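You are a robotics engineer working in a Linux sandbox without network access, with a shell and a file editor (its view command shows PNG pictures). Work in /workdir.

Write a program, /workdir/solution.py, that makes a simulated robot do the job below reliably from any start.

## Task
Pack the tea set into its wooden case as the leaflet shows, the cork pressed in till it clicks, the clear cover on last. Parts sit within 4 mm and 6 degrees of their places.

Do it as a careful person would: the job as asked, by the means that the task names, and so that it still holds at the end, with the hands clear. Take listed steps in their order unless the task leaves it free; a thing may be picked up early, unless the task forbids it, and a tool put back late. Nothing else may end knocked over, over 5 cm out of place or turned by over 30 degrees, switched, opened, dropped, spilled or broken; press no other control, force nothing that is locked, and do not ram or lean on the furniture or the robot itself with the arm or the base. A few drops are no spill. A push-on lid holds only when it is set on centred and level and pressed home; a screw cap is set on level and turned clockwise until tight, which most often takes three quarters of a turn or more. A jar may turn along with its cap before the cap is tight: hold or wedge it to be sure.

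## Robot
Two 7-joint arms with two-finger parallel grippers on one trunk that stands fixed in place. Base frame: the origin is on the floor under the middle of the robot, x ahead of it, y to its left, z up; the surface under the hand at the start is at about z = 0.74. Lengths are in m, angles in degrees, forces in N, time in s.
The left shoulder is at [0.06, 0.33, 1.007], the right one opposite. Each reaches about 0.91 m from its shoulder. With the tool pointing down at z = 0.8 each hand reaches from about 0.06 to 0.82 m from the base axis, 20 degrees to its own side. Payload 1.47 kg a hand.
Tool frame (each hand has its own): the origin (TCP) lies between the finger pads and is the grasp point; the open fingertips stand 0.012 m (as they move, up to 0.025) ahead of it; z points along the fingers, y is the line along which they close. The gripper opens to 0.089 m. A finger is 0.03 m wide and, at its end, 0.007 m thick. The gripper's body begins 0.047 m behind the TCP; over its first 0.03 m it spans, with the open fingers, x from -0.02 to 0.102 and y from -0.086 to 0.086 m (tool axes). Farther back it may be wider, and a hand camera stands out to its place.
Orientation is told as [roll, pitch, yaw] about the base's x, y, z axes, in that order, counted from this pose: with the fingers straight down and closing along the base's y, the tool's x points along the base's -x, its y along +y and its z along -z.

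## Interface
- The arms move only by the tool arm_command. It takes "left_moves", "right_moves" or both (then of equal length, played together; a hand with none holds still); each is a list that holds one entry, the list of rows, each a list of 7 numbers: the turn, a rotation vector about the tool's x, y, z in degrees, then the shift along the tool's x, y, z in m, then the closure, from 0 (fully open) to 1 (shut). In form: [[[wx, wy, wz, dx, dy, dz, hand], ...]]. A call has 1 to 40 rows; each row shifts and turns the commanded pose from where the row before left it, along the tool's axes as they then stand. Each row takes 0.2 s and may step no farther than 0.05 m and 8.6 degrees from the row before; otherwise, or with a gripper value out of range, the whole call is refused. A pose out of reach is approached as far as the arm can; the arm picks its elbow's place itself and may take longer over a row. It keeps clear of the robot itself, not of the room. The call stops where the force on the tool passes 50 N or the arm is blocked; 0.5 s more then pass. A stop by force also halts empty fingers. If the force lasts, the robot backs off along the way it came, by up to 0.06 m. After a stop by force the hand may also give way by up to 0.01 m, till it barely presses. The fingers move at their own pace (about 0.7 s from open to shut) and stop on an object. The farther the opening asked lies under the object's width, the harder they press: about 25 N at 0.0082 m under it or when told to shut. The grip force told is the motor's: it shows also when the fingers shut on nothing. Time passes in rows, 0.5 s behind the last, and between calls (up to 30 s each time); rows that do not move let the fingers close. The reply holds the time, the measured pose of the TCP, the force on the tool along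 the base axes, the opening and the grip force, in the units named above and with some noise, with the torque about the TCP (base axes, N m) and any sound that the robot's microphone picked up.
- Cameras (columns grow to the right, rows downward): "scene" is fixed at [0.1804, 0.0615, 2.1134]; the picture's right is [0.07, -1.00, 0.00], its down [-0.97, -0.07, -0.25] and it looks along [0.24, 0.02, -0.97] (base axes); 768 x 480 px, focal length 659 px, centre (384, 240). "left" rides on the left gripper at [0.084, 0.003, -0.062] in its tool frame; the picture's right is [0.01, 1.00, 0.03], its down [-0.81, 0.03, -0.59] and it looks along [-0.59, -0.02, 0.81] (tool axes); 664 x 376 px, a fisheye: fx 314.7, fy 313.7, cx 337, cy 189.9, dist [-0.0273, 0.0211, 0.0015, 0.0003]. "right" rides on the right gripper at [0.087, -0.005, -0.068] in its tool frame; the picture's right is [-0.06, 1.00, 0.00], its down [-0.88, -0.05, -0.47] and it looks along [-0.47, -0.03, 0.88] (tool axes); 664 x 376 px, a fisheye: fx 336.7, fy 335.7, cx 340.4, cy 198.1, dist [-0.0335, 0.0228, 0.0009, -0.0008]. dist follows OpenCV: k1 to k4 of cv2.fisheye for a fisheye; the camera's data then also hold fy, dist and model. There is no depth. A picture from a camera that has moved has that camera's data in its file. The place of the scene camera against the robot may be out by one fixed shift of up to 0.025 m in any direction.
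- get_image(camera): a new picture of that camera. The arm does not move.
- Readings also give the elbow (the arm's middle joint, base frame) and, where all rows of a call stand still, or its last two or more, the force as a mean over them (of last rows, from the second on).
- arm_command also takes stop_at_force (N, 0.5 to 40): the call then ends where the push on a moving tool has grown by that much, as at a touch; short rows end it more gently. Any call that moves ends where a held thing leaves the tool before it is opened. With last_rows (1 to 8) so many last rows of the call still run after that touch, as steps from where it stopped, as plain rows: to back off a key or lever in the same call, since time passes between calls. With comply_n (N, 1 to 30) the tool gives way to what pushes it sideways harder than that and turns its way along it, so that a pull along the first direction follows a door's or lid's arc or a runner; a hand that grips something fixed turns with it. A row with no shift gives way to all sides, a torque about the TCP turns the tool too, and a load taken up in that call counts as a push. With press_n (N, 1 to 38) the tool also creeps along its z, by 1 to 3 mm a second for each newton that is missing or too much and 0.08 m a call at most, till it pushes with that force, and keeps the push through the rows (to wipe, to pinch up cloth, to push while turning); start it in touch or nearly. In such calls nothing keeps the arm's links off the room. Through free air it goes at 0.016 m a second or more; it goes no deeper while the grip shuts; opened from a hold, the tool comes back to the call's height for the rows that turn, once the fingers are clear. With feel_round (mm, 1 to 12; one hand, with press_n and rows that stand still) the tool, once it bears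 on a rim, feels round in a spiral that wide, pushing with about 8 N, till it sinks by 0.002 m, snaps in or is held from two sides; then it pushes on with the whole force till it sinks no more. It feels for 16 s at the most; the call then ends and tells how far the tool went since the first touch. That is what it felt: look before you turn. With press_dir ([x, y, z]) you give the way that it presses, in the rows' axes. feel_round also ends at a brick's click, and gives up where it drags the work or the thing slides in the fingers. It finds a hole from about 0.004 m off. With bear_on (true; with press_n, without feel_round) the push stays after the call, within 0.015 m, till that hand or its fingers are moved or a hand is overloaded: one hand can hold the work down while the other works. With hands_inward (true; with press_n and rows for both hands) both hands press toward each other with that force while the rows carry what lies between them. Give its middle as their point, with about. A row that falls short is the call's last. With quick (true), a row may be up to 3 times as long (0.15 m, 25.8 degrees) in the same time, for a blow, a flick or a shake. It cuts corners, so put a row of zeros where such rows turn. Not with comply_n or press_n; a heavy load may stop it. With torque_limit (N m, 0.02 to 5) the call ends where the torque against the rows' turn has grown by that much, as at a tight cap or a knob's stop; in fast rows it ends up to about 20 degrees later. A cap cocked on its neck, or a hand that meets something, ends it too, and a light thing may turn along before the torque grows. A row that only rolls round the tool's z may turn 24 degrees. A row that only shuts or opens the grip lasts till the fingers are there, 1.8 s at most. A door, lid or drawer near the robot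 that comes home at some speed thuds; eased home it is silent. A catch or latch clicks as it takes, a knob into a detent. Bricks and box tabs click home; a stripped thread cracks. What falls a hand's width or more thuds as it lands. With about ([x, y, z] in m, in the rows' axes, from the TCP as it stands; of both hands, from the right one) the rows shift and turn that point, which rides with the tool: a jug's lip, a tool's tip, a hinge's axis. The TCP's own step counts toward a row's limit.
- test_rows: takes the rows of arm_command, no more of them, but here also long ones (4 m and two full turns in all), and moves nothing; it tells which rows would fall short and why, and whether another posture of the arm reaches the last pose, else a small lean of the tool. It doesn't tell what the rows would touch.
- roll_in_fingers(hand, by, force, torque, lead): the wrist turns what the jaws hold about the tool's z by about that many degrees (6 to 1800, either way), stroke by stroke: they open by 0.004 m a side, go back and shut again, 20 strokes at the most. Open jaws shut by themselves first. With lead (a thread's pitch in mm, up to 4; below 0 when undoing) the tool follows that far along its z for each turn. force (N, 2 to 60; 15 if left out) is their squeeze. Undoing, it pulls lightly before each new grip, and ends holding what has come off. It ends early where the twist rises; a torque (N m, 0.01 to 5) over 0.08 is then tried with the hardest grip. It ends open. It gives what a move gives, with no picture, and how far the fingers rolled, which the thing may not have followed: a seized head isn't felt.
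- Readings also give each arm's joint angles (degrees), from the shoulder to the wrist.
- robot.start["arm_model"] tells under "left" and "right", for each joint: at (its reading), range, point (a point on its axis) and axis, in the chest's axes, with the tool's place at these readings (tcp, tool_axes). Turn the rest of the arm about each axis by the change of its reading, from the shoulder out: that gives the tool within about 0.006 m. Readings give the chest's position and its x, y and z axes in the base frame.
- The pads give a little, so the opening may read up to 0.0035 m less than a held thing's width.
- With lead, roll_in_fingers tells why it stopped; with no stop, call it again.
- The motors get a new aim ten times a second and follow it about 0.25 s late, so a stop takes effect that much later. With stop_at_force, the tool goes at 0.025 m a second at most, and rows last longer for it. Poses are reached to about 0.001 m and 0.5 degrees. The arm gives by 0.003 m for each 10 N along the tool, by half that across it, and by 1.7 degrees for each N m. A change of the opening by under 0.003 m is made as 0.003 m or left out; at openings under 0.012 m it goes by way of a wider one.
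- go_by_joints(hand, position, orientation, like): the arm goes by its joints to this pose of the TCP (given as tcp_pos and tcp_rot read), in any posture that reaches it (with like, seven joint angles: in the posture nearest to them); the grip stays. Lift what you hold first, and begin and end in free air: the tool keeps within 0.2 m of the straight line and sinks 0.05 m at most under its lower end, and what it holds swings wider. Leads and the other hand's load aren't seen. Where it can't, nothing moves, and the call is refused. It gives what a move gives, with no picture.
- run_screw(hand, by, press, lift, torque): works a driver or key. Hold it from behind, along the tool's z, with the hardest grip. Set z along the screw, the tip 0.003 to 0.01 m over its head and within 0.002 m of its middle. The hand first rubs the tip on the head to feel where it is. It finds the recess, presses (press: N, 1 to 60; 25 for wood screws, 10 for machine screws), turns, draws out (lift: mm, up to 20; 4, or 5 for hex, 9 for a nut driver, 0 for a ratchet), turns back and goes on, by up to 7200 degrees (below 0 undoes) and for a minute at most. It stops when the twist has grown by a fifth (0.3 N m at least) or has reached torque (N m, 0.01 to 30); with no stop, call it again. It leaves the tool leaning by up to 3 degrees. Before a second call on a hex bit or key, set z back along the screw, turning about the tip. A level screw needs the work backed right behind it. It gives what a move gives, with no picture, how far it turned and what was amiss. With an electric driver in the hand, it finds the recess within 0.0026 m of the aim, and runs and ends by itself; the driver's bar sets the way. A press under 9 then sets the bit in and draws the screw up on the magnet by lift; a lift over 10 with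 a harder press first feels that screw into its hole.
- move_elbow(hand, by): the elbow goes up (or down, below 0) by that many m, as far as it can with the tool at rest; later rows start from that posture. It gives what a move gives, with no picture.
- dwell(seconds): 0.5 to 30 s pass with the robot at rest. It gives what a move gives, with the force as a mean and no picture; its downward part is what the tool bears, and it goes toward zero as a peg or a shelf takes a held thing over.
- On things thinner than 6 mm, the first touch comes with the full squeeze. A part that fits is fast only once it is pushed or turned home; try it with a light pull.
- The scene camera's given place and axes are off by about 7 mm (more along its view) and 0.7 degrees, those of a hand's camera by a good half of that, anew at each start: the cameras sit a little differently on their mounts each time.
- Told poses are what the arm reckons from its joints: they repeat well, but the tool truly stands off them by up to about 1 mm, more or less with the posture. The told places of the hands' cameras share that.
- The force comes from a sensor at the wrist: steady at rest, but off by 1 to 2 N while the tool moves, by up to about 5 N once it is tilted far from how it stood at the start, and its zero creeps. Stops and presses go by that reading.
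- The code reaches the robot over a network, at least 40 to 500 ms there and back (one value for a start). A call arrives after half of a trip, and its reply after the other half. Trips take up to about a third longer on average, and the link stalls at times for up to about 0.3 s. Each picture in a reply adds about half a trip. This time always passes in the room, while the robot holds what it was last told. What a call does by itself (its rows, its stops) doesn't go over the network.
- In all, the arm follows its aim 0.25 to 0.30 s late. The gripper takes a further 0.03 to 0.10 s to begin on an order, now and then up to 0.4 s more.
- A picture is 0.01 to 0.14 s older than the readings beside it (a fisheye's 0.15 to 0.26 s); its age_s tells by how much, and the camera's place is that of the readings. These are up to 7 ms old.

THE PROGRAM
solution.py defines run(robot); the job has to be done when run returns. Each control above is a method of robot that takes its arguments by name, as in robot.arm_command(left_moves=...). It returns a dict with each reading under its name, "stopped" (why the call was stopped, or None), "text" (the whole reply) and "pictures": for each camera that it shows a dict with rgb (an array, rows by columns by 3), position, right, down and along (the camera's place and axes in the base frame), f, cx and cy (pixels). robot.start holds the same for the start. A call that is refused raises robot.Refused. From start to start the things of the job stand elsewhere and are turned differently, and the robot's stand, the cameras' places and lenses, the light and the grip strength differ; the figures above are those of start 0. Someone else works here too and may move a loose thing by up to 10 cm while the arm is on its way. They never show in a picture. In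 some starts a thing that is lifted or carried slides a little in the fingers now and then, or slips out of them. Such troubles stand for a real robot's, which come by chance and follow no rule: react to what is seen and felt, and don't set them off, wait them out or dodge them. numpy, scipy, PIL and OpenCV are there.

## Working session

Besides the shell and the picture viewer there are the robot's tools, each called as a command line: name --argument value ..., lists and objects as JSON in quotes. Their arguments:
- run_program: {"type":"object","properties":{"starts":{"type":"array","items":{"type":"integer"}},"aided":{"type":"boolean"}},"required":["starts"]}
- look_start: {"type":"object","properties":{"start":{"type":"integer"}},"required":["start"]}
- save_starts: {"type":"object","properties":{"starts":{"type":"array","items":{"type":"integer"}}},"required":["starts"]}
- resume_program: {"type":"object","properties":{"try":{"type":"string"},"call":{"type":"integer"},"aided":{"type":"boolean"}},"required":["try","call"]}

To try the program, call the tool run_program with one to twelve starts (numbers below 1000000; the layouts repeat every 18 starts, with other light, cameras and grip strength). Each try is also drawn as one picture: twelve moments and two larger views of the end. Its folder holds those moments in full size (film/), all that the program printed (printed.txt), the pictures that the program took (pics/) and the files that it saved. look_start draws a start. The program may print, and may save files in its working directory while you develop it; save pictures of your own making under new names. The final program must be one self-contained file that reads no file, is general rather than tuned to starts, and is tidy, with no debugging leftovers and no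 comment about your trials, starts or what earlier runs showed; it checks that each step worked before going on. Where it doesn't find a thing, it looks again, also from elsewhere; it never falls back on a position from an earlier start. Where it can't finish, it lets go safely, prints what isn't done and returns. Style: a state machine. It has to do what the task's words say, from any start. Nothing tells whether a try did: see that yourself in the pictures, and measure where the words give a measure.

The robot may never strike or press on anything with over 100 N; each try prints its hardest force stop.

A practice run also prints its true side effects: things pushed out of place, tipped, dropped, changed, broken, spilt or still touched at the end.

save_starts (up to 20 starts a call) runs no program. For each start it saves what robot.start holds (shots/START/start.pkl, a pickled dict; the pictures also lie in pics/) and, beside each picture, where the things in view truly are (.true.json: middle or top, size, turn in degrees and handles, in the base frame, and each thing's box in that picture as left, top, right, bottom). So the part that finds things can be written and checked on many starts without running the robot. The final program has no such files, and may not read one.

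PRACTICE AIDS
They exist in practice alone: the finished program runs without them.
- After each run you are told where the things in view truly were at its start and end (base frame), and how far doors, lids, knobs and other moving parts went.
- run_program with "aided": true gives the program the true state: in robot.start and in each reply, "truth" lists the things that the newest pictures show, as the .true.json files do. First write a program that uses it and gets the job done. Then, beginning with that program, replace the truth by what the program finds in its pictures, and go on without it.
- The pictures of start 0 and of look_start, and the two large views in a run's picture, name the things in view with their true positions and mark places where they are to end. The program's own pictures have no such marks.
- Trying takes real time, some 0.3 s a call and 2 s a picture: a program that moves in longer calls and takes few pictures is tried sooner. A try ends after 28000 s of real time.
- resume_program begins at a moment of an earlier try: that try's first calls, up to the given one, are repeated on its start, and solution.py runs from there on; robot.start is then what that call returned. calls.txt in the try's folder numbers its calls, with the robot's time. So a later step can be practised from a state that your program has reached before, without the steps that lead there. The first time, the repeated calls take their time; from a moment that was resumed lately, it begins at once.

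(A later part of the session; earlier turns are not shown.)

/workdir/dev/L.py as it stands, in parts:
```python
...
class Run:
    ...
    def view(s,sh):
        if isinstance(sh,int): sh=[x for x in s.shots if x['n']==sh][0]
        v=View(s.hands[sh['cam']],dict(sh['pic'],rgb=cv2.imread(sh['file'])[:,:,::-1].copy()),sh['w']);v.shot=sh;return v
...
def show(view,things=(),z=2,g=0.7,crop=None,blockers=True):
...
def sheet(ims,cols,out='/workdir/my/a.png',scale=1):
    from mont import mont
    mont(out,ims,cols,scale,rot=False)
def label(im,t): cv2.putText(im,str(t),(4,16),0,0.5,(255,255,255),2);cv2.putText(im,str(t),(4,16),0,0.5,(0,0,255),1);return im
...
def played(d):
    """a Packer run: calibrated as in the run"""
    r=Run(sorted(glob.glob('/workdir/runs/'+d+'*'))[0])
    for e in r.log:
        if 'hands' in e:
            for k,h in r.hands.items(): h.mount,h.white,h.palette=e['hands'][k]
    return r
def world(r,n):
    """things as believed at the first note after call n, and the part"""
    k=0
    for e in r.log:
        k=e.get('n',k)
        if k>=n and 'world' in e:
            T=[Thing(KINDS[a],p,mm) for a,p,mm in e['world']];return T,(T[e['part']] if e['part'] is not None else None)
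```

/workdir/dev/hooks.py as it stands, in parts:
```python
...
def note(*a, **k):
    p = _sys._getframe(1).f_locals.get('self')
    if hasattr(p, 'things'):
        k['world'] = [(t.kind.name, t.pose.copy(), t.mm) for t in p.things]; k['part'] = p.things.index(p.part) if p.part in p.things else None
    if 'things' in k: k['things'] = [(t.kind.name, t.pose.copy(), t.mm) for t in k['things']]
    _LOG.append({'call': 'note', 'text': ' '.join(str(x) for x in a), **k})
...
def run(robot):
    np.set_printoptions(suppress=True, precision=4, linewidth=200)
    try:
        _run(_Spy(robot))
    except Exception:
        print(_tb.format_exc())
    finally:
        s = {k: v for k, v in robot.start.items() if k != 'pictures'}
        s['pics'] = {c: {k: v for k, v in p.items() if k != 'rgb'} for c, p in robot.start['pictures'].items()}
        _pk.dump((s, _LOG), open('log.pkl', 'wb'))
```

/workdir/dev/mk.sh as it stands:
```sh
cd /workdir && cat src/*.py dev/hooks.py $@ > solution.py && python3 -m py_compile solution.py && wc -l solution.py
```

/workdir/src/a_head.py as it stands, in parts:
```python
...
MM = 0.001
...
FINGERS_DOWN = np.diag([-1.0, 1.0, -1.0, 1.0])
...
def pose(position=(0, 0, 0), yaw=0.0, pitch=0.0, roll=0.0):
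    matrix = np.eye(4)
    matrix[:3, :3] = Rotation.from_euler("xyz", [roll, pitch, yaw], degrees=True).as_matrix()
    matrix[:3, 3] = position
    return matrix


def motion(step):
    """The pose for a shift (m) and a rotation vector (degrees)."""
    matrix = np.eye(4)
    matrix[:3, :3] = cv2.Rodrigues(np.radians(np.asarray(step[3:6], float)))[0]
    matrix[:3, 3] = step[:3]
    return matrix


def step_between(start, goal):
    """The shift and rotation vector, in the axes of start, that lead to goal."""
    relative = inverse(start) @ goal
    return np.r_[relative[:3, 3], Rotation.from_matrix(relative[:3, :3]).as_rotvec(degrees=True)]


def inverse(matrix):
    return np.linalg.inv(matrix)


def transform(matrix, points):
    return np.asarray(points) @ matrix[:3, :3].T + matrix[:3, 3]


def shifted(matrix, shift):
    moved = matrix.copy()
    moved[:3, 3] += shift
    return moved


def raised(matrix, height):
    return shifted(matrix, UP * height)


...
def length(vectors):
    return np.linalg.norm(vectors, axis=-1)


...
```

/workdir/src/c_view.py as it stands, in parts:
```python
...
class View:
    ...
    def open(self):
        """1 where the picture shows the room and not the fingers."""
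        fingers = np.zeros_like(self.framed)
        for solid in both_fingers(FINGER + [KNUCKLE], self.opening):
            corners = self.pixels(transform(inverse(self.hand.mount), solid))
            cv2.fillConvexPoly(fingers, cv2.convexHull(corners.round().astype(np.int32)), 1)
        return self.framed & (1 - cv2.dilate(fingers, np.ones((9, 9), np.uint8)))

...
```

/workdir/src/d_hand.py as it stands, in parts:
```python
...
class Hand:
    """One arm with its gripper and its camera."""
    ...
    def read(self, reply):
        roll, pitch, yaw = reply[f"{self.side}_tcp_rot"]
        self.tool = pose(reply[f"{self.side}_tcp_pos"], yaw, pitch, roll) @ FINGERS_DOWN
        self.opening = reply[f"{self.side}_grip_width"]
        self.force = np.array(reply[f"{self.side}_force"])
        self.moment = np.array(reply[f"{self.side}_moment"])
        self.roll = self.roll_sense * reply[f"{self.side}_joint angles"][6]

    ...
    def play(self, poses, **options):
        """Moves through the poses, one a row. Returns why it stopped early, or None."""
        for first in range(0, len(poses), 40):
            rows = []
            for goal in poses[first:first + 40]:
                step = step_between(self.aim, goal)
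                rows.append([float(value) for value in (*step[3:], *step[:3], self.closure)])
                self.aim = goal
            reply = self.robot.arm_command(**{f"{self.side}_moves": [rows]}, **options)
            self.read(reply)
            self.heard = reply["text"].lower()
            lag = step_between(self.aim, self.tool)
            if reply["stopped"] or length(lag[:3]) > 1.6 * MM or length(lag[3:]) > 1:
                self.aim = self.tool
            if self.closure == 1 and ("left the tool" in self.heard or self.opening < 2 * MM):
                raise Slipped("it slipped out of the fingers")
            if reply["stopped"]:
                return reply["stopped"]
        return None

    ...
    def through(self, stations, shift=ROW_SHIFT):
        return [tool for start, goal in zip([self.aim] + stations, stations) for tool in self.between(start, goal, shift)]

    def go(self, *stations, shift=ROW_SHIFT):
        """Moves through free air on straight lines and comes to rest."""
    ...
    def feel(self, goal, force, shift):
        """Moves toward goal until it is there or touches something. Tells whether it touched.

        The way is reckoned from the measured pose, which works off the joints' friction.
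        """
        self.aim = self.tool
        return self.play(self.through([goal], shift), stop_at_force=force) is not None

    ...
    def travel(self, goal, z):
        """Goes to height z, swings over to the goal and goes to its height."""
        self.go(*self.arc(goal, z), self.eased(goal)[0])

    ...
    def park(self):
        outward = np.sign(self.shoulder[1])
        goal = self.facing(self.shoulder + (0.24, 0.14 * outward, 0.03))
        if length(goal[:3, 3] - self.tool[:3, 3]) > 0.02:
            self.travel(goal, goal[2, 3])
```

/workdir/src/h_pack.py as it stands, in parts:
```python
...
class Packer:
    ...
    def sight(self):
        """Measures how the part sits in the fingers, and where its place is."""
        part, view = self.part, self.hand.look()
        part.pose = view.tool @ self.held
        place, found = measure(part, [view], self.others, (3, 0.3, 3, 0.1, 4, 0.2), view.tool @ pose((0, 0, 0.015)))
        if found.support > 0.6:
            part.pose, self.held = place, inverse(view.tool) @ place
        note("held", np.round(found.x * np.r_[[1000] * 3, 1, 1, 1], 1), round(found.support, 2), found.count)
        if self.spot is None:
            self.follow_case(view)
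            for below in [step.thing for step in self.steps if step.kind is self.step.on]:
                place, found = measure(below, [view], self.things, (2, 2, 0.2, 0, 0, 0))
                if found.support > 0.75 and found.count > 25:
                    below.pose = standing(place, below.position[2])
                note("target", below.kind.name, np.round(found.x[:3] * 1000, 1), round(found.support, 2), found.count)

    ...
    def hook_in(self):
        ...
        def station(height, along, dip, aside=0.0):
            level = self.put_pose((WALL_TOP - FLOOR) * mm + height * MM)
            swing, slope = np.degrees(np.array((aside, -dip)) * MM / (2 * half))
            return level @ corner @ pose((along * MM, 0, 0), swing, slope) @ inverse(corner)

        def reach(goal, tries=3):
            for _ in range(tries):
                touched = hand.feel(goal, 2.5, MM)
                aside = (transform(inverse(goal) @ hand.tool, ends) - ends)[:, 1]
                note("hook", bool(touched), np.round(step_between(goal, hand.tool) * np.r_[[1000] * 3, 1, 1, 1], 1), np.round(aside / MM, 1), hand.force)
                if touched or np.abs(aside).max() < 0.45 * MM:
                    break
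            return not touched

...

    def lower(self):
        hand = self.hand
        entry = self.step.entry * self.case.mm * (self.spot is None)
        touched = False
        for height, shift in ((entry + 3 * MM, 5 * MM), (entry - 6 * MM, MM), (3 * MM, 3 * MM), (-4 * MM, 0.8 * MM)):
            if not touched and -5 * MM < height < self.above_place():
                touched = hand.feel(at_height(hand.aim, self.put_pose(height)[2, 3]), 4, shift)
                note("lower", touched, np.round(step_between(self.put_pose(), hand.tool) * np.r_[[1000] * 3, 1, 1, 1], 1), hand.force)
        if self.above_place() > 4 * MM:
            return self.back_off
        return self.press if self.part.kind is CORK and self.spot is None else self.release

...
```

```bash
cd /workdir && python3 dev/lg.py 012 'hook|[A-Z]{3}|plan|press|stopo|lower T|check'
```

```text
== 012_start3
45 plan long divider 1.9  
57 state hook_in long divider  
58 hook False [-0.7 0.4 0.1 -0.1 0.1 0.3] [-0.1 0.8] [0 0.2 -0.1]  
59 hook False [-0.6 0.5 0.3 0.3 -0.3 -0.2] [0.8 0 ] [-0.1 0.3 -0.2]  
60 hook False [1. 0 -0.1 -0.1 0.1 0.3] [-0.5 0.4] [0.2 0.1 -0.2]  
61 hook False [0.3 -0.3 -0.8 -0.1 0.1 -0.1] [0.1 -0.4] [0.1 0.3 -0.2]  
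62 hook False [-0.9 0.6 0.6 0.3 -0.2 -0.2] [0.9 0.1] [-0.1 0.1 -0.2]  
63 hook False [0.3 -0.4 -1. -0.1 0.1 0.4] [-1.1 0.2] [0.4 -0.7 0.5]  
64 hook True [0 0 -0.8 0.2 0.1 -0.1] [0.2 -0.3] [0.3 -0.5 0.6]  
64 BLOCKED 23.1 long divider 
68 state hook_in long divider  
69 hook False [0.3 -0.2 -0.5 -0.1 0.4 0.2] [-0.5 0.2] [0.3 0.2 -0.2]  
70 hook False [0.4 -0.2 -0.3 -0.1 -0.3 0.2] [-0.6 0.2] [0.2 0.3 -0.1]  
71 hook False [0 0.6 -0.2 0.1 0.1 -0.4] [1.4 0 ] [0.1 0.3 -0.5]  
72 hook False [-0.4 0.1 0.3 0.2 0.1 0.1] [-0.3 0.1] [0.4 0.3 -0.1]  
73 hook False [-0.9 0.5 0.1 -0.2 -0.3 0.3] [0 1.1] [0.5 -1.4 0.2]  
74 hook False [1.5 -0.5 0.2 0.2 0.1 -0.3] [0 -1.] [0.2 0 -0.1]  
75 hook False [-0.5 -0.5 0.8 -0.2 0.4 0.2] [-0.8 -0.1] [0.2 0.6 -0.1]  
76 hook True [0.4 1. -1.1 0.2 -0.2 0.1] [0.6 1. ] [-0.1 0.3 -0.1]  
77 hook True [0.3 -0.8 -2. 0 -0.5 -0.3] [-0.1 -1.1] [0.2 0.5 0.1]  
78 hook False [-0.3 0.6 0.1 0 -0.1 0 ] [0.5 0.6] [0.3 0.4 -0.2]  
79 hook False [0.6 0.2 0 0 0 0 ] [0.1 0.2] [0.2 0.3 -0.4]  
80 hook True [-0.2 0.4 -0.2 0 0.1 -0.1] [0.6 0.3] [0.5 0.5 -0.1]  
81 hook False [-0.3 0 0.1 0.3 -0.1 0.2] [-0.6 0 ] [0.6 0.1 -0.5]  
82 hook False [0.1 -0.6 -1. -0.4 0 0.2] [-0.7 -0.1] [0.2 0.4 -0.4]  
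83 hook False [-0.2 0 0.2 0.4 0 -0.3] [0.4 -0.7] [0 0.5 -0.4]  
84 hook False [0.6 1. -0.4 0 0 0.2] [0.6 1.2] [-0.2 0.3 0.6]  
85 lower True [0.8 0.5 -5. -0.1 -0.1 -0.3] [0.7 0.2 0.6]  
85 BLOCKED 4.9 long divider 
89 state hook_in long divider  
90 hook False [0 0.7 0.6 -0.1 0.2 0.2] [0.3 1.1] [0.1 0.5 0 ]  
91 hook False [-0.1 -0.3 -0.5 -0.1 -0.3 -0.1] [0 -0.3] [0.1 1.1 0.2]  
92 hook False [-0.2 0.1 0.2 0.1 0.1 0 ] [0.1 0.1] [0.6 0.4 0 ]  
93 hook False [0.2 0 -0.6 0.2 0 0 ] [-0.1 -0.1] [0.2 -0.7 -0.2]  
94 hook False [0.1 -0.1 -0.1 0.1 -0.1 0.1] [-0.4 0 ] [1.2 0.5 0 ]  
95 hook False [0.1 -0.2 0.7 0 -0.2 0 ] [-0.2 -0.1] [0.3 0 0 ]  
97 lower True [-0.2 0.4 0.7 0.3 0.4 -0.1] [0.1 0.6 0.1]  
99 state check long divider  
100 check [0.5 0 0.1 0 0 0.2] 0.99 231  ERR 0.3 -0.4 0.1 -0.3 0.0 0.0
100 plan short divider 2.5  
112 state hook_in short divider  
113 hook False [0.3 -0.8 0.7 -0.3 -0.2 0 ] [-0.6 -0.7] [0.2 0.2 -0.4]  
114 hook False [0.1 0 0.3 0.4 -0.1 0 ] [-0.2 -0.3] [0.5 0.2 -0.1]  
115 hook False [0.3 0.1 -0.5 0 0.3 0 ] [0.1 0 ] [0.3 0.2 -0.1]  
116 hook False [-0.3 0.4 0.1 -0.3 -0.1 0.1] [0.5 0.6] [-0.5 0.1 0.1]  
117 hook False [-0.2 0.1 0.2 0.4 -0.1 0.1] [-0.2 -0.1] [-0.3 -0.4 0.3]  
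118 hook False [-0.5 -0.4 -0.3 -0.2 0.1 0.1] [-0.3 -0.2] [0.4 0.2 -0.2]  
119 hook False [0.6 0.4 -0.5 -0.2 0 0 ] [0.6 0.5] [0.1 -0.1 -0.3]  
121 lower True [0.3 0.4 -1.1 0.1 -0.3 0 ] [0.4 0.4 0.5]  
123 state check short divider  
124 check [0.2 -0.1 0 0 0 0 ] 1.0 130  ERR 0.3 -0.7 0.1 -0.4 0.0 0.0
124 plan short divider 2.3  
136 state hook_in short divider  
137 hook False [1.1 -0.4 -0.7 -0.2 0.3 0 ] [-0.3 -0.3] [0.2 -0.1 -0.2]  
138 hook True [-0.2 0.6 -0.1 -0.1 -0.2 0 ] [0.7 0.6] [0.4 0.1 0.4]  
138 BLOCKED 21.9 short divider 
142 state hook_in short divider  
143 hook False [-0.1 0 -0.4 0.1 0 -0.1] [0.1 -0.1] [0.4 0.3 -0.2]  
144 hook True [0.1 0.1 -2.3 0.1 -0.1 -0.1] [0.2 0 ] [0.8 0.1 0 ]  
144 BLOCKED 24.1 short divider 
148 state hook_in short divider  
149 hook False [0.4 0 0.3 0 0.2 -0.2] [0.3 -0.1] [0.3 0.4 -0.3]  
150 hook True [0.3 0.2 -3.3 0 0.2 -0.1] [0.3 0.2] [0.4 -0.1 -0.1]  
150 BLOCKED 25.1 short divider 
154 state hook_in short divider  
155 hook False [-0.4 -0.4 -0.1 0.1 0.4 -0.1] [-0.3 -0.5] [0.5 0 -0.1]  
156 hook False [-0.1 -0.2 -0.4 0.1 -0.2 -0.1] [-0.1 -0.3] [0.6 -0.3 -0.2]  
157 hook True [0.2 -0.1 -1.6 0.1 -0.3 0 ] [-0.1 -0.1] [0.7 0 0.2]  
157 BLOCKED 23.4 short divider 
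161 state hook_in short divider  
162 hook False [0.8 0.7 -0.9 -0.1 -0.2 0.2] [0.5 1. ] [0.7 -0.1 -0.3]  
163 hook False [-0.3 -0.4 0.7 0 0.1 -0.2] [-0.1 -0.6] [0.5 -0.6 -0.4]  
164 hook False [0.7 0.3 -0.3 -0.1 0 -0.2] [0.7 0.2] [0.3 0.1 -0.3]  
165 hook True [0.2 0.3 -2.7 0 0 0.3] [-0.2 0.5] [0.6 -0.3 0.5]  
165 BLOCKED 24.5 short divider 
```

```bash
cd /workdir && python3 dev/lg.py 012 'held|target|locate' 125 165; cd dev; python3 - <<'E'
from L import *
r=played('012');ims=[]
for n in (133,135,140,148,160):
    try: v=r.view(n)
    except: continue
    T,p=world(r,n+1);ims.append(label(show(v,[p],z=3)[150:800,850:1150].copy(),n))
sheet(ims,5)
E
```

```text
== 012_start3
125 state locate short divider  
126 locate 1.0 202 1.3  ERR 1.3 -0.4 0.5 -0.3 0.0 0.0
128 locate 1.0 144 0.5  ERR 0.9 -0.8 0.5 -0.2 0.0 0.0
134 held [0.6 0 -1.5 0 -1.3 0 ] 1.0 39  ERR 0.1 0.1 3.5 -0.3 1.4 0.0
134 target case [-0.4 0.9 0.3 0 0 0.1] 0.98 235  ERR -0.6 -0.4 0.9 -0.2 0.0 0.0
136 held [0.7 0.1 -1.1 0 0.2 0 ] 1.0 40  ERR 0.2 1.2 3.6 -0.3 0.3 1.0
136 target case [0.5 0.3 0.2 0 0 -0.1] 0.97 235  ERR -0.2 -0.1 0.9 -0.3 0.0 0.0
140 held [0.1 0 -0.4 0 -0.4 0 ] 0.97 37  ERR 0.4 1.6 3.9 -0.3 3.8 2.0
140 target case [-0.3 0 0 0 0 0 ] 0.98 238  ERR -0.5 -0.2 0.9 -0.2 0.0 0.0
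142 held [0.4 0 -0.8 0 0 0 ] 1.0 56  ERR -0.3 0.8 4.9 -0.3 0.3 1.0
142 target case [0 0 0.2 0 0 0 ] 0.97 234  ERR -0.4 -0.2 0.9 -0.3 0.0 0.0
146 held [0 0 -0.3 0 -0.4 0 ] 0.98 57  ERR -0.3 1.0 5.5 -0.2 3.4 2.0
146 target case [0 -0.2 0.1 0 0 0 ] 0.98 237  ERR -0.5 -0.4 0.9 -0.2 0.0 0.0
148 held [0.2 0 -0.2 0 0.2 0 ] 1.0 56  ERR -0.7 1.5 6.0 0.3 0.4 2.0
148 target case [-0.2 -0.2 0 0 0 0 ] 0.97 235  ERR -0.7 -0.6 0.9 -0.3 0.0 0.0
152 held [-0.2 0 0.1 0 -0.3 0 ] 1.0 58  ERR 0.1 1.4 6.0 -0.2 3.5 2.0
152 target case [0.1 0.5 0.2 0 0 0 ] 0.98 236  ERR -0.5 -0.1 0.9 -0.2 0.0 0.0
154 held [0 0 0.4 0 0.6 0 ] 1.0 58  ERR -0.1 0.7 4.9 -0.2 0.3 1.0
154 target case [0.4 -0.5 0.2 0 0 0 ] 0.98 235  ERR -0.2 -0.6 0.9 -0.2 0.0 0.0
159 held [0 0 -0.2 0 -0.4 0 ] 0.98 57  ERR 0.2 1.4 4.9 -0.5 3.5 2.0
159 target case [-0.2 0.4 0.1 0 0 0 ] 0.98 239  ERR -0.4 -0.1 0.9 -0.2 0.0 0.0
161 held [0.1 0 -0.1 0 0.1 0 ] 1.0 56  ERR -0.6 1.1 5.5 -0.5 0.5 2.0
161 target case [-0.4 0 0.4 0 0 0 ] 0.97 236  ERR -0.7 -0.1 0.9 -0.2 0.0 0.0
```

View /workdir/my/a.png

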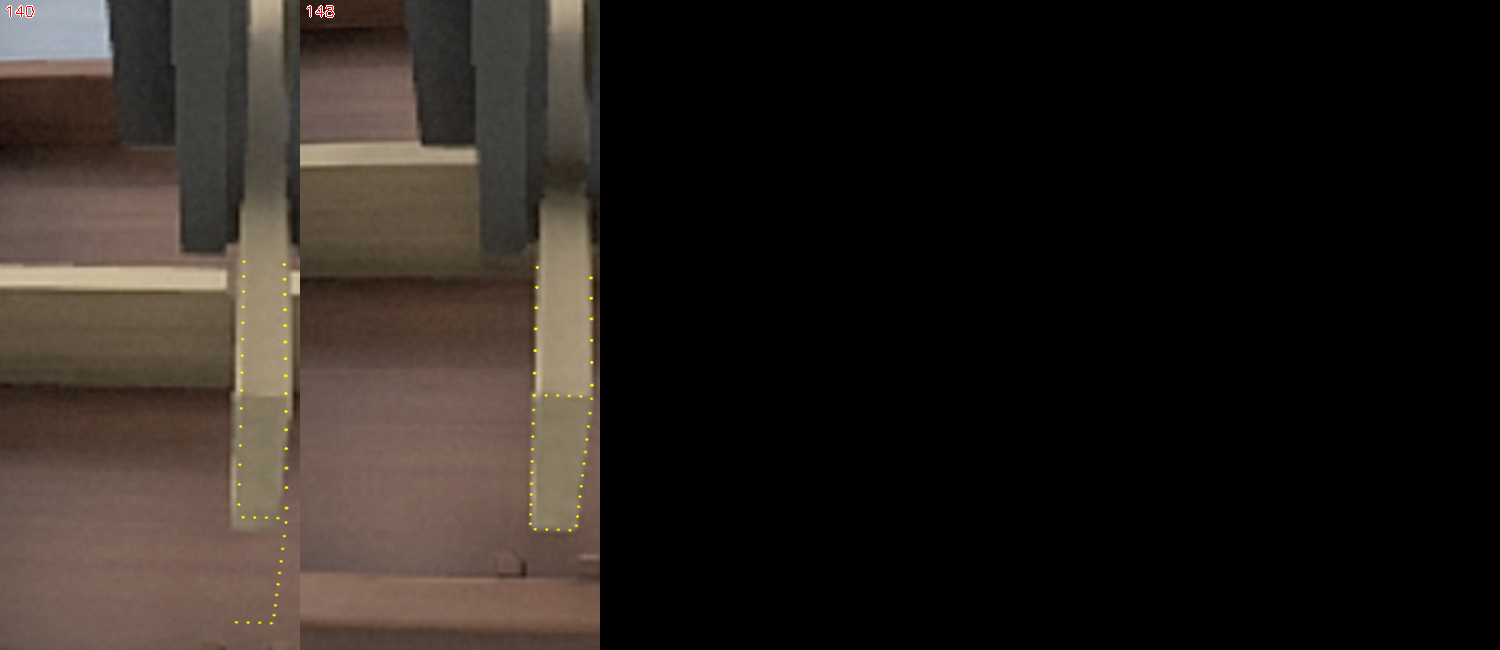

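```bash
cd /workdir && cat > dev/x1.py <<'E'
def _run(robot):
    h = Hand(robot, 'left'); g = pose((0.48, 0.125, 0.95), -94) @ FINGERS_DOWN
    Hand(robot, 'right').park(); h.travel(g, 1.0)
    rng = np.random.default_rng(0); k = np.r_[[1000] * 3, 1, 1, 1]; E = []
    for i in range(24):
        t = shifted(g, rng.uniform(-1, 1, 3) * 0.003)
        h.play(h.through([t], MM), **({'stop_at_force': 4} if i % 2 else {})); e = [step_between(t, h.tool) * k]
        for n in (1, 1, 5, 15): h.play([t] * n); e.append(step_between(t, h.tool) * k)
        E.append(e)
    E = np.array(E); print('settle rms\n', np.sqrt((E ** 2).mean(0)).round(2)); print(E[:3].round(1))
    for name, amps in (('dither', (1.6, -1.3, 1.0, -0.7, 0.4, -0.2, 0)),):
        E = []
        for i in range(12):
            t = shifted(g, rng.uniform(-1, 1, 3) * 0.003)
            h.play(h.through([t], MM) + [t @ motion((0, a * MM, 0, 0, 0, 0.4 * a)) for a in amps]); E.append(step_between(t, h.tool) * k)
        print(name, np.sqrt((np.array(E) ** 2).mean(0)).round(2))
    for sp in (1, 4):
        E = []
        for i in range(4):
            t = shifted(g, rng.uniform(-1, 1, 3) * 0.003); h.go(t); e = []
            for j in range(1, 6): u = raised(t, -0.008 * j); h.play(h.through([u], sp * MM), stop_at_force=4); e.append(step_between(u, h.tool) * k)
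            E.append(e)
        print('down', sp); print(np.array(E)[:, :, [0, 1, 5]].reshape(4, -1).round(1))
E
sh dev/mk.sh dev/x1.py
```

```text
1410 solution.py
```

run_program --starts '[3]' --aided true

```text
start 3: the program ran to its end; ended at 327 s after 182 calls; force stops 0; side effects: none; picture: runs/013_start3/film.png
truly, at the start (base frame, m): long divider middle [0.62, 0.364, 0.762], turned -76.0 degrees; short divider middle [0.553, 0.357, 0.762], turned 96.0 degrees; short divider middle [0.582, 0.356, 0.762], turned 98.0 degrees; small blue cup middle [0.627, 0.157, 0.763], turned -97.0 degrees; small blue cup middle [0.433, 0.332, 0.763], turned 150.0 degrees; small blue cup middle [0.284, -0.053, 0.763], turned 43.0 degrees; white brewing mug middle [0.312, -0.15, 0.765], turned -109.0 degrees; steel infuser middle [0.26, -0.207, 0.762], turned 38.0 degrees; white mug lid middle [0.371, -0.066, 0.757], turned -21.0 degrees; small red caddy middle [0.439, 0.473, 0.767], turned -116.0 degrees; tea frog middle [0.335, 0.197, 0.769], turned 3.0 degrees; clear cover middle [0.528, -0.192, 0.799], turned -115.0 degrees; cork stopper middle [0.324, 0.033, 0.752], turned -164.0 degrees; tea set case middle [0.474, 0.1, 0.757], turned -95.0 degrees; divider rest middle [0.599, 0.361, 0.748], turned -84.0 degrees; leaflet middle [0.8, 0.037, 0.874], turned -95.0 degrees
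truly, at the end (base frame, m): long divider middle [0.62, 0.364, 0.762], turned -76.0 degrees; short divider middle [0.553, 0.357, 0.762], turned 96.0 degrees; short divider middle [0.582, 0.356, 0.762], turned 98.0 degrees; small blue cup middle [0.627, 0.157, 0.763], turned -97.0 degrees; small blue cup middle [0.433, 0.332, 0.763], turned 150.0 degrees; small blue cup middle [0.284, -0.053, 0.763], turned 43.0 degrees; white brewing mug middle [0.312, -0.15, 0.765], turned -109.0 degrees; steel infuser middle [0.26, -0.207, 0.762], turned 38.0 degrees; white mug lid middle [0.371, -0.066, 0.757], turned -21.0 degrees; small red caddy middle [0.439, 0.473, 0.767], turned -116.0 degrees; tea frog middle [0.335, 0.197, 0.769], turned 3.0 degrees; clear cover middle [0.528, -0.192, 0.799], turned -115.0 degrees; cork stopper middle [0.324, 0.033, 0.752], turned -164.0 degrees; tea set case middle [0.474, 0.1, 0.757], turned -95.0 degrees; green mailer left inner wall middle [0.334, -0.536, 0.743], turned to -0.0 degrees (shut 90.0, open 0.0); divider rest middle [0.599, 0.361, 0.748], turned -84.0 degrees
truly, parts that move: green mailer left inner wall turns from 90 (shut) to 0 (open) degrees: -0 at the start, -0 to -0 on the way, -0 at the end; green mailer left wall top turns from 90 (shut) to 0 (open) degrees: -0 at the start, -0 to -0 on the way, -0 at the end
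settle rms
 [[0.36 0.56 0.6  0.08 0.04 0.16]
 [0.29 0.54 0.56 0.1  0.   0.2 ]
 [0.29 0.53 0.56 0.1  0.   0.2 ]
 [0.29 0.54 0.56 0.1  0.   0.2 ]
 [0.29 0.53 0.55 0.1  0.   0.2 ]]
[[[-0.1  0.7  0.1  0.   0.  -0.1]
  [ 0.   0.7 -0.1 -0.1  0.  -0.2]
  [ 0.   0.7 -0.1 -0.1  0.  -0.2]
  [ 0.   0.7 -0.1 -0.1  0.  -0.2]
  [ 0.   0.7  0.  -0.1  0.  -0.2]]

 [[ 0.6  0.4  0.2 -0.1  0.1 -0.2]
  [ 0.5  0.5  0.3 -0.1  0.  -0.2]
  [ 0.4  0.4  0.2 -0.1  0.  -0.2]
  [ 0.4  0.4  0.2 -0.1  0.  -0.2]
  [ 0.4  0.4  0.2 -0.1  0.  -0.2]]

 [[ 0.2  0.5 -0.7  0.   0.  -0.1]
  [ 0.2  0.5 -0.7 -0.1  0.  -0.2]
  [ 0.2  0.5 -0.7 -0.1  0.  -0.2]
  [ 0.2  0.5 -0.7 -0.1  0.  -0.2]
  [ 0.2  0.5 -0.7 -0.1  0.  -0.2]]]
dither [0.41 0.5  0.43 0.04 0.   0.1 ]
down 1
[[ 0.5  0.3 -0.1  0.   0.4  0.   0.2  0.2 -0.1 -0.1  0.6 -0.1  0.3  0.2  0. ]
 [ 0.2  0.1  0.   1.  -0.  -0.1  0.5  0.4 -0.1 -0.  -0.1 -0.1  0.2  0.2 -0.1]
 [ 0.2  0.6 -0.1  0.3  0.1 -0.1  0.3  0.2 -0.1  0.4  0.5  0.   0.5  0.5 -0.1]
 [ 0.2  0.2 -0.1  0.1 -0.1  0.   0.4  0.2 -0.1  0.1 -0.1 -0.1  0.4 -0.1 -0.1]]
down 4
[[ 0.4  0.3  0.   0.5 -0.1  0.  -0.  -0.4 -0.1 -0.1  0.  -0.1 -0.1  0.2  0. ]
 [ 0.4  0.1  0.   0.2  0.3 -0.1 -0.1 -0.3  0.  -0.1 -0.2  0.   0.5 -0.3 -0.1]
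 [ 0.2 -0.3 -0.1  0.2  0.3 -0.1  0.1  0.7  0.   0.3 -1.   0.   0.  -0.6 -0.1]
 [ 0.  -0.8  0.   0.2 -0.6  0.   0.4 -0.6 -0.1  0.3 -0.1 -0.1  0.2 -0.8  0. ]]
```

```bash
cd /workdir && python3 - <<'E'
p='src/d_hand.py';s=open(p).read()
s=s.replace('''Tells whether it touched.

        The way is reckoned from the measured pose, which works off the joints' friction.
        """
        self.aim = self.tool
''','''Tells whether it touched."""
''')
s=s.replace('''            if reply["stopped"] or length(lag[:3]) > 1.6 * MM or length(lag[3:]) > 1:
                self.aim = self.tool
''','''            astray = reply["stopped"] or length(lag[:3]) > 2 * MM or length(lag[3:]) > 1
            self.aim = self.tool if astray else self.aim @ motion(0.2 * lag)
''')
open(p,'w').write(s)
p='src/h_pack.py';s=open(p).read()
a=s.index('        def reach(goal');b=s.index('    def lower(self)')
s=s[:a]+'''        def reach(*goals):
            touched = hand.play(hand.through(list(goals), MM), stop_at_force=3)
            aside = (transform(inverse(goals[-1]) @ hand.tool, ends) - ends)[:, 1]
            note("hook", bool(touched), np.round(step_between(goals[-1], hand.tool) * np.r_[[1000] * 3, 1, 1, 1], 1), np.round(aside / MM, 1), hand.force)
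            return not touched

        if not reach(station(4, -1.5, 7), station(-3.5, -1.5, 7)):
            return self.back_off
        for aside in (0, 1.3, -1.3, 2.4, -2.4):
            reach(station(-3.5, 0.9, 7, aside))
            if reach(station(-7, 0.7, 0, aside)):
                return self.lower
        return self.back_off

'''+s[b:]
s=s.replace("(3, 0.3, 3, 0.1, 4, 0.2)","(2, 0.3, 0, 0.1, 0, 0.2)")
open(p,'w').write(s)
p='dev/hooks.py';s=open(p).read()
s=s.replace("        print(_tb.format_exc())","        x = _sys.exc_info(); print('EXC', repr(x[1]), [(f.name, f.lineno) for f in _tb.extract_tb(x[2])[3:]])")
open(p,'w').write(s)
E
sh dev/mk.sh
```

```text
1380 solution.py
```

run_program --starts '[3,19,20,22,23]' --aided true

```text
start 3: the program ran to its end; ended at 251 s after 148 calls; force stops 0; side effects: set short0 is still touched; picture: runs/014_start3/film.png
truly, at the start (base frame, m): long divider middle [0.62, 0.364, 0.762], turned -76.0 degrees; short divider middle [0.553, 0.357, 0.762], turned 96.0 degrees; short divider middle [0.582, 0.356, 0.762], turned 98.0 degrees; small blue cup middle [0.627, 0.157, 0.763], turned -97.0 degrees; small blue cup middle [0.433, 0.332, 0.763], turned 150.0 degrees; small blue cup middle [0.284, -0.053, 0.763], turned 43.0 degrees; white brewing mug middle [0.312, -0.15, 0.765], turned -109.0 degrees; steel infuser middle [0.26, -0.207, 0.762], turned 38.0 degrees; white mug lid middle [0.371, -0.066, 0.757], turned -21.0 degrees; small red caddy middle [0.439, 0.473, 0.767], turned -116.0 degrees; tea frog middle [0.335, 0.197, 0.769], turned 3.0 degrees; clear cover middle [0.528, -0.192, 0.799], turned -115.0 degrees; cork stopper middle [0.324, 0.033, 0.752], turned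 -164.0 degrees; tea set case middle [0.474, 0.1, 0.757], turned -95.0 degrees; divider rest middle [0.599, 0.361, 0.748], turned -84.0 degrees; leaflet middle [0.8, 0.037, 0.874], turned -95.0 degrees
truly, at the end (base frame, m): long divider middle [0.474, 0.1, 0.765], turned -95.0 degrees; short divider middle [0.474, 0.065, 0.782], turned -4.0 degrees; short divider middle [0.582, 0.356, 0.762], turned 98.0 degrees; small blue cup middle [0.627, 0.157, 0.763], turned -97.0 degrees; small blue cup middle [0.433, 0.332, 0.763], turned 150.0 degrees; small blue cup middle [0.284, -0.053, 0.763], turned 43.0 degrees; white brewing mug middle [0.312, -0.15, 0.765], turned -109.0 degrees; steel infuser middle [0.26, -0.207, 0.762], turned 38.0 degrees; white mug lid middle [0.371, -0.066, 0.757], turned -21.0 degrees; small red caddy middle [0.439, 0.473, 0.767], turned -116.0 degrees; tea frog middle [0.335, 0.197, 0.769], turned 3.0 degrees; clear cover middle [0.528, -0.192, 0.799], turned -115.0 degrees; cork stopper middle [0.324, 0.033, 0.752], turned -164.0 degrees; tea set case middle [0.474, 0.1, 0.757], turned -95.0 degrees; leaflet middle [0.8, 0.037, 0.874], turned -95.0 degrees; green mailer left inner wall middle [0.334, -0.536, 0.743], turned to -0.0 degrees (shut 90.0, open 0.0)
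truly, parts that move: green mailer left inner wall turns from 90 (shut) to 0 (open) degrees: -0 at the start, -0 to -0 on the way, -0 at the end; green mailer left wall top turns from 90 (shut) to 0 (open) degrees: -0 at the start, -0 to -0 on the way, -0 at the end; green mailer left outer wall turns from 90 (shut) to 0 (open) degrees: -0 at the start, -0 to -0 on the way, -0 at the end; green mailer left front ear turns from 90 (shut) to 0 (open) degrees: -0 at the start, -0 to -0 on the way, -0 at the end
EXC Trouble('it does not go in') [('back_off', 1262)]

start 19: the simulator could not run this start; take another

start 20: the program did not end by itself; ended at 30346 s after 12596 calls; force stops 0; side effects: none; picture: runs/014_start20/film.png
truly, at the start (base frame, m): long divider middle [0.49, 0.572, 0.754], turned -60.0 degrees; short divider middle [0.436, 0.538, 0.754], turned -61.0 degrees; short divider middle [0.473, 0.558, 0.754], turned 119.0 degrees; small blue cup middle [0.452, 0.412, 0.754], turned -131.0 degrees; small blue cup middle [0.297, 0.283, 0.754], turned 105.0 degrees; small blue cup middle [0.365, 0.027, 0.754], turned -161.0 degrees; white brewing mug middle [0.306, 0.423, 0.756], turned 23.0 degrees; steel infuser middle [0.387, -0.148, 0.754], turned -170.0 degrees; white mug lid middle [0.411, -0.059, 0.749], turned -41.0 degrees; small red caddy middle [0.343, 0.59, 0.758], turned -49.0 degrees; tea frog middle [0.33, 0.156, 0.76], turned -20.0 degrees; clear cover middle [0.582, -0.132, 0.787], turned 89.0 degrees; cork stopper middle [0.659, 0.2, 0.745], turned 120.0 degrees; tea set case middle [0.483, 0.238, 0.749], turned -52.0 degrees; divider rest middle [0.473, 0.558, 0.742], turned -61.0 degrees
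truly, at the end (base frame, m): long divider middle [0.482, 0.235, 0.756], turned -52.0 degrees; short divider middle [0.501, 0.211, 0.756], turned -142.0 degrees; short divider middle [0.463, 0.26, 0.756], turned 38.0 degrees; small blue cup middle [0.422, 0.265, 0.763], turned -153.0 degrees; small blue cup middle [0.457, 0.216, 0.763], turned 99.0 degrees; small blue cup middle [0.496, 0.167, 0.763], turned -138.0 degrees; white brewing mug middle [0.468, 0.303, 0.765], turned 2.0 degrees; steel infuser middle [0.469, 0.304, 0.777], turned -117.0 degrees; white mug lid middle [0.468, 0.305, 0.804], turned -3.0 degrees; small red caddy middle [0.546, 0.206, 0.767], turned -100.0 degrees; tea frog middle [0.508, 0.253, 0.769], turned -71.0 degrees; clear cover middle [0.582, -0.132, 0.787], turned 89.0 degrees; cork stopper middle [0.546, 0.206, 0.794], turned 130.0 degrees; tea brick middle [0.6, -0.379, 0.743], turned -47.0 degrees; green mailer left front ear middle [0.398, -0.512, 0.737], turned to -0.0 degrees (shut 90.0, open 0.0); green mailer left wall top middle [0.475, -0.452, 0.737], turned to -0.0 degrees (shut 90.0, open 0.0)
truly, parts that move: green mailer left front ear turns from 90 (shut) to 0 (open) degrees: -0 at the start, -0 to -0 on the way, -0 at the end; green mailer left wall top turns from 90 (shut) to 0 (open) degrees: -0 at the start, -0 to -0 on the way, -0 at the end; green mailer left inner wall turns from 90 (shut) to 0 (open) degrees: -0 at the start, -0 to -0 on the way, -0 at the end

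start 22: the program ran to its end; ended at 262 s after 128 calls; force stops 0; side effects: set long is still touched; picture: runs/014_start22/film.png
truly, at the start (base frame, m): long divider middle [0.408, 0.534, 0.766], turned -62.0 degrees; short divider middle [0.345, 0.496, 0.766], turned 119.0 degrees; short divider middle [0.385, 0.518, 0.766], turned 119.0 degrees; small blue cup middle [0.573, 0.09, 0.767], turned 82.0 degrees; small blue cup middle [0.408, 0.086, 0.767], turned 124.0 degrees; small blue cup middle [0.266, 0.64, 0.767], turned 55.0 degrees; white brewing mug middle [0.495, 0.041, 0.77], turned -60.0 degrees; steel infuser middle [0.263, 0.459, 0.766], turned 142.0 degrees; white mug lid middle [0.321, 0.012, 0.762], turned -35.0 degrees; small red caddy middle [0.347, 0.179, 0.772], turned 27.0 degrees; tea frog middle [0.313, 0.347, 0.774], turned -109.0 degrees; clear cover middle [0.634, -0.128, 0.804], turned 11.0 degrees; cork stopper middle [0.612, 0.334, 0.757], turned 60.0 degrees; divider rest middle [0.385, 0.518, 0.753], turned -61.0 degrees; tea set case middle [0.473, 0.282, 0.762], turned -74.0 degrees; leaflet middle [0.799, 0.258, 0.878], turned -81.0 degrees
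truly, at the end (base frame, m): long divider middle [0.473, 0.288, 0.785], turned -73.0 degrees; short divider middle [0.345, 0.496, 0.766], turned 119.0 degrees; short divider middle [0.385, 0.518, 0.766], turned 119.0 degrees; small blue cup middle [0.573, 0.09, 0.767], turned 82.0 degrees; small blue cup middle [0.408, 0.086, 0.767], turned 124.0 degrees; small blue cup middle [0.266, 0.64, 0.767], turned 55.0 degrees; white brewing mug middle [0.495, 0.041, 0.77], turned -60.0 degrees; white mug lid middle [0.321, 0.012, 0.762], turned -35.0 degrees; small red caddy middle [0.347, 0.179, 0.772], turned 27.0 degrees; tea frog middle [0.313, 0.347, 0.774], turned -109.0 degrees; clear cover middle [0.634, -0.128, 0.804], turned 11.0 degrees; cork stopper middle [0.612, 0.334, 0.757], turned 60.0 degrees; tea set case middle [0.473, 0.284, 0.762], turned -74.0 degrees; divider rest middle [0.385, 0.518, 0.753], turned -61.0 degrees; green mailer left front ear middle [0.435, -0.484, 0.747], turned to -0.0 degrees (shut 90.0, open 0.0); leaflet middle [0.799, 0.258, 0.878], turned -81.0 degrees
truly, parts that move: green mailer left front ear turns from 90 (shut) to 0 (open) degrees: -0 at the start, -0 to -0 on the way, -0 at the end; green mailer front wall turns from 90 (shut) to 0 (open) degrees: 0 at the start, 0 to 0 on the way, 0 at the end; green mailer left inner wall turns from 90 (shut) to 0 (open) degrees: -0 at the start, -0 to -0 on the way, -0 at the end
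EXC Trouble('it does not go in') [('back_off', 1262)]

start 23: the program ran to its end; ended at 251 s after 149 calls; force stops 0; side effects: set short0 is still touched; picture: runs/014_start23/film.png
truly, at the start (base frame, m): long divider middle [0.663, 0.336, 0.761], turned -113.0 degrees; short divider middle [0.586, 0.353, 0.761], turned 62.0 degrees; short divider middle [0.617, 0.353, 0.761], turned 68.0 degrees; small blue cup middle [0.774, 0.302, 0.762], turned 46.0 degrees; small blue cup middle [0.37, -0.031, 0.762], turned -17.0 degrees; small blue cup middle [0.447, 0.482, 0.762], turned 154.0 degrees; white brewing mug middle [0.47, -0.12, 0.764], turned -4.0 degrees; steel infuser middle [0.477, 0.368, 0.761], turned 88.0 degrees; white mug lid middle [0.322, -0.175, 0.756], turned -155.0 degrees; small red caddy middle [0.709, 0.098, 0.766], turned -169.0 degrees; tea frog middle [0.353, 0.095, 0.769], turned 173.0 degrees; clear cover middle [0.584, -0.327, 0.8], turned -60.0 degrees; cork stopper middle [0.433, 0.228, 0.751], turned -32.0 degrees; tea set case middle [0.563, 0.075, 0.756], turned -72.0 degrees; divider rest middle [0.617, 0.353, 0.747], turned -112.0 degrees; leaflet middle [0.851, 0.027, 0.872], turned -98.0 degrees
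truly, at the end (base frame, m): long divider middle [0.562, 0.074, 0.764], turned -72.0 degrees; short divider middle [0.566, 0.038, 0.784], turned 19.0 degrees; short divider middle [0.618, 0.353, 0.761], turned 67.0 degrees; small blue cup middle [0.774, 0.302, 0.762], turned 46.0 degrees; small blue cup middle [0.37, -0.031, 0.762], turned -17.0 degrees; small blue cup middle [0.447, 0.482, 0.762], turned 154.0 degrees; white brewing mug middle [0.47, -0.12, 0.764], turned -4.0 degrees; steel infuser middle [0.477, 0.368, 0.761], turned 88.0 degrees; white mug lid middle [0.322, -0.175, 0.756], turned -155.0 degrees; small red caddy middle [0.709, 0.098, 0.766], turned -169.0 degrees; tea frog middle [0.353, 0.095, 0.769], turned 173.0 degrees; clear cover middle [0.584, -0.327, 0.8], turned -60.0 degrees; cork stopper middle [0.433, 0.228, 0.751], turned -32.0 degrees; tea set case middle [0.563, 0.074, 0.756], turned -72.0 degrees; leaflet middle [0.851, 0.027, 0.872], turned -98.0 degrees; green mailer left inner wall middle [0.374, -0.544, 0.741], turned to -0.0 degrees (shut 90.0, open 0.0)
truly, parts that move: green mailer left inner wall turns from 90 (shut) to 0 (open) degrees: -0 at the start, -0 to -0 on the way, -0 at the end; green mailer left wall top turns from 90 (shut) to 0 (open) degrees: -0 at the start, -0 to -0 on the way, -0 at the end; green mailer left front ear turns from 90 (shut) to 0 (open) degrees: -0 at the start, -0 to -0 on the way, -0 at the end
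EXC Trouble('it does not go in') [('back_off', 1262)]
```

```bash
cd /workdir; ls; ls runs | tail -20; du -sh runs; df -h . | tail -1; wc -l src/*.py dev/*.py
```

```text
__pycache__
dev
my
pics
runs
shots
solution.py
src
start0
008_start11
008_start12
008_start2
008_start3
008_start4
008_start5
008_start6
008_start7
008_start8
008_start9
009_start3
010_start3
011_start3
012_start3
013_start3
014_start19
014_start20
014_start22
014_start23
014_start3
3.6G	runs
/dev/vda        252G  5.2G   76G   7% /
   124 src/a_head.py
   156 src/b_shapes.py
   222 src/c_view.py
   159 src/d_hand.py
    79 src/e_calib.py
   177 src/f_find.py
    71 src/g_plan.py
   351 src/h_pack.py
    76 dev/L.py
    40 dev/ba.py
    27 dev/base.py
    40 dev/col.py
    39 dev/collect.py
    18 dev/colplot.py
    16 dev/f1.py
    38 dev/f2.py
    28 dev/f3.py
    76 dev/geo.py
    41 dev/hooks.py
    22 dev/lay.py
    25 dev/lg.py
    16 dev/mont.py
    27 dev/off.py
     8 dev/pv.py
    15 dev/t1.py
     8 dev/t10.py
    17 dev/t11.py
    13 dev/t12.py
    20 dev/t2.py
    16 dev/t3.py
    17 dev/t4.py
    13 dev/t5.py
    16 dev/t6.py
    12 dev/t7.py
     8 dev/t8.py
     9 dev/t9.py
     8 dev/tx.py
    23 dev/x1.py
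  2071 total
```

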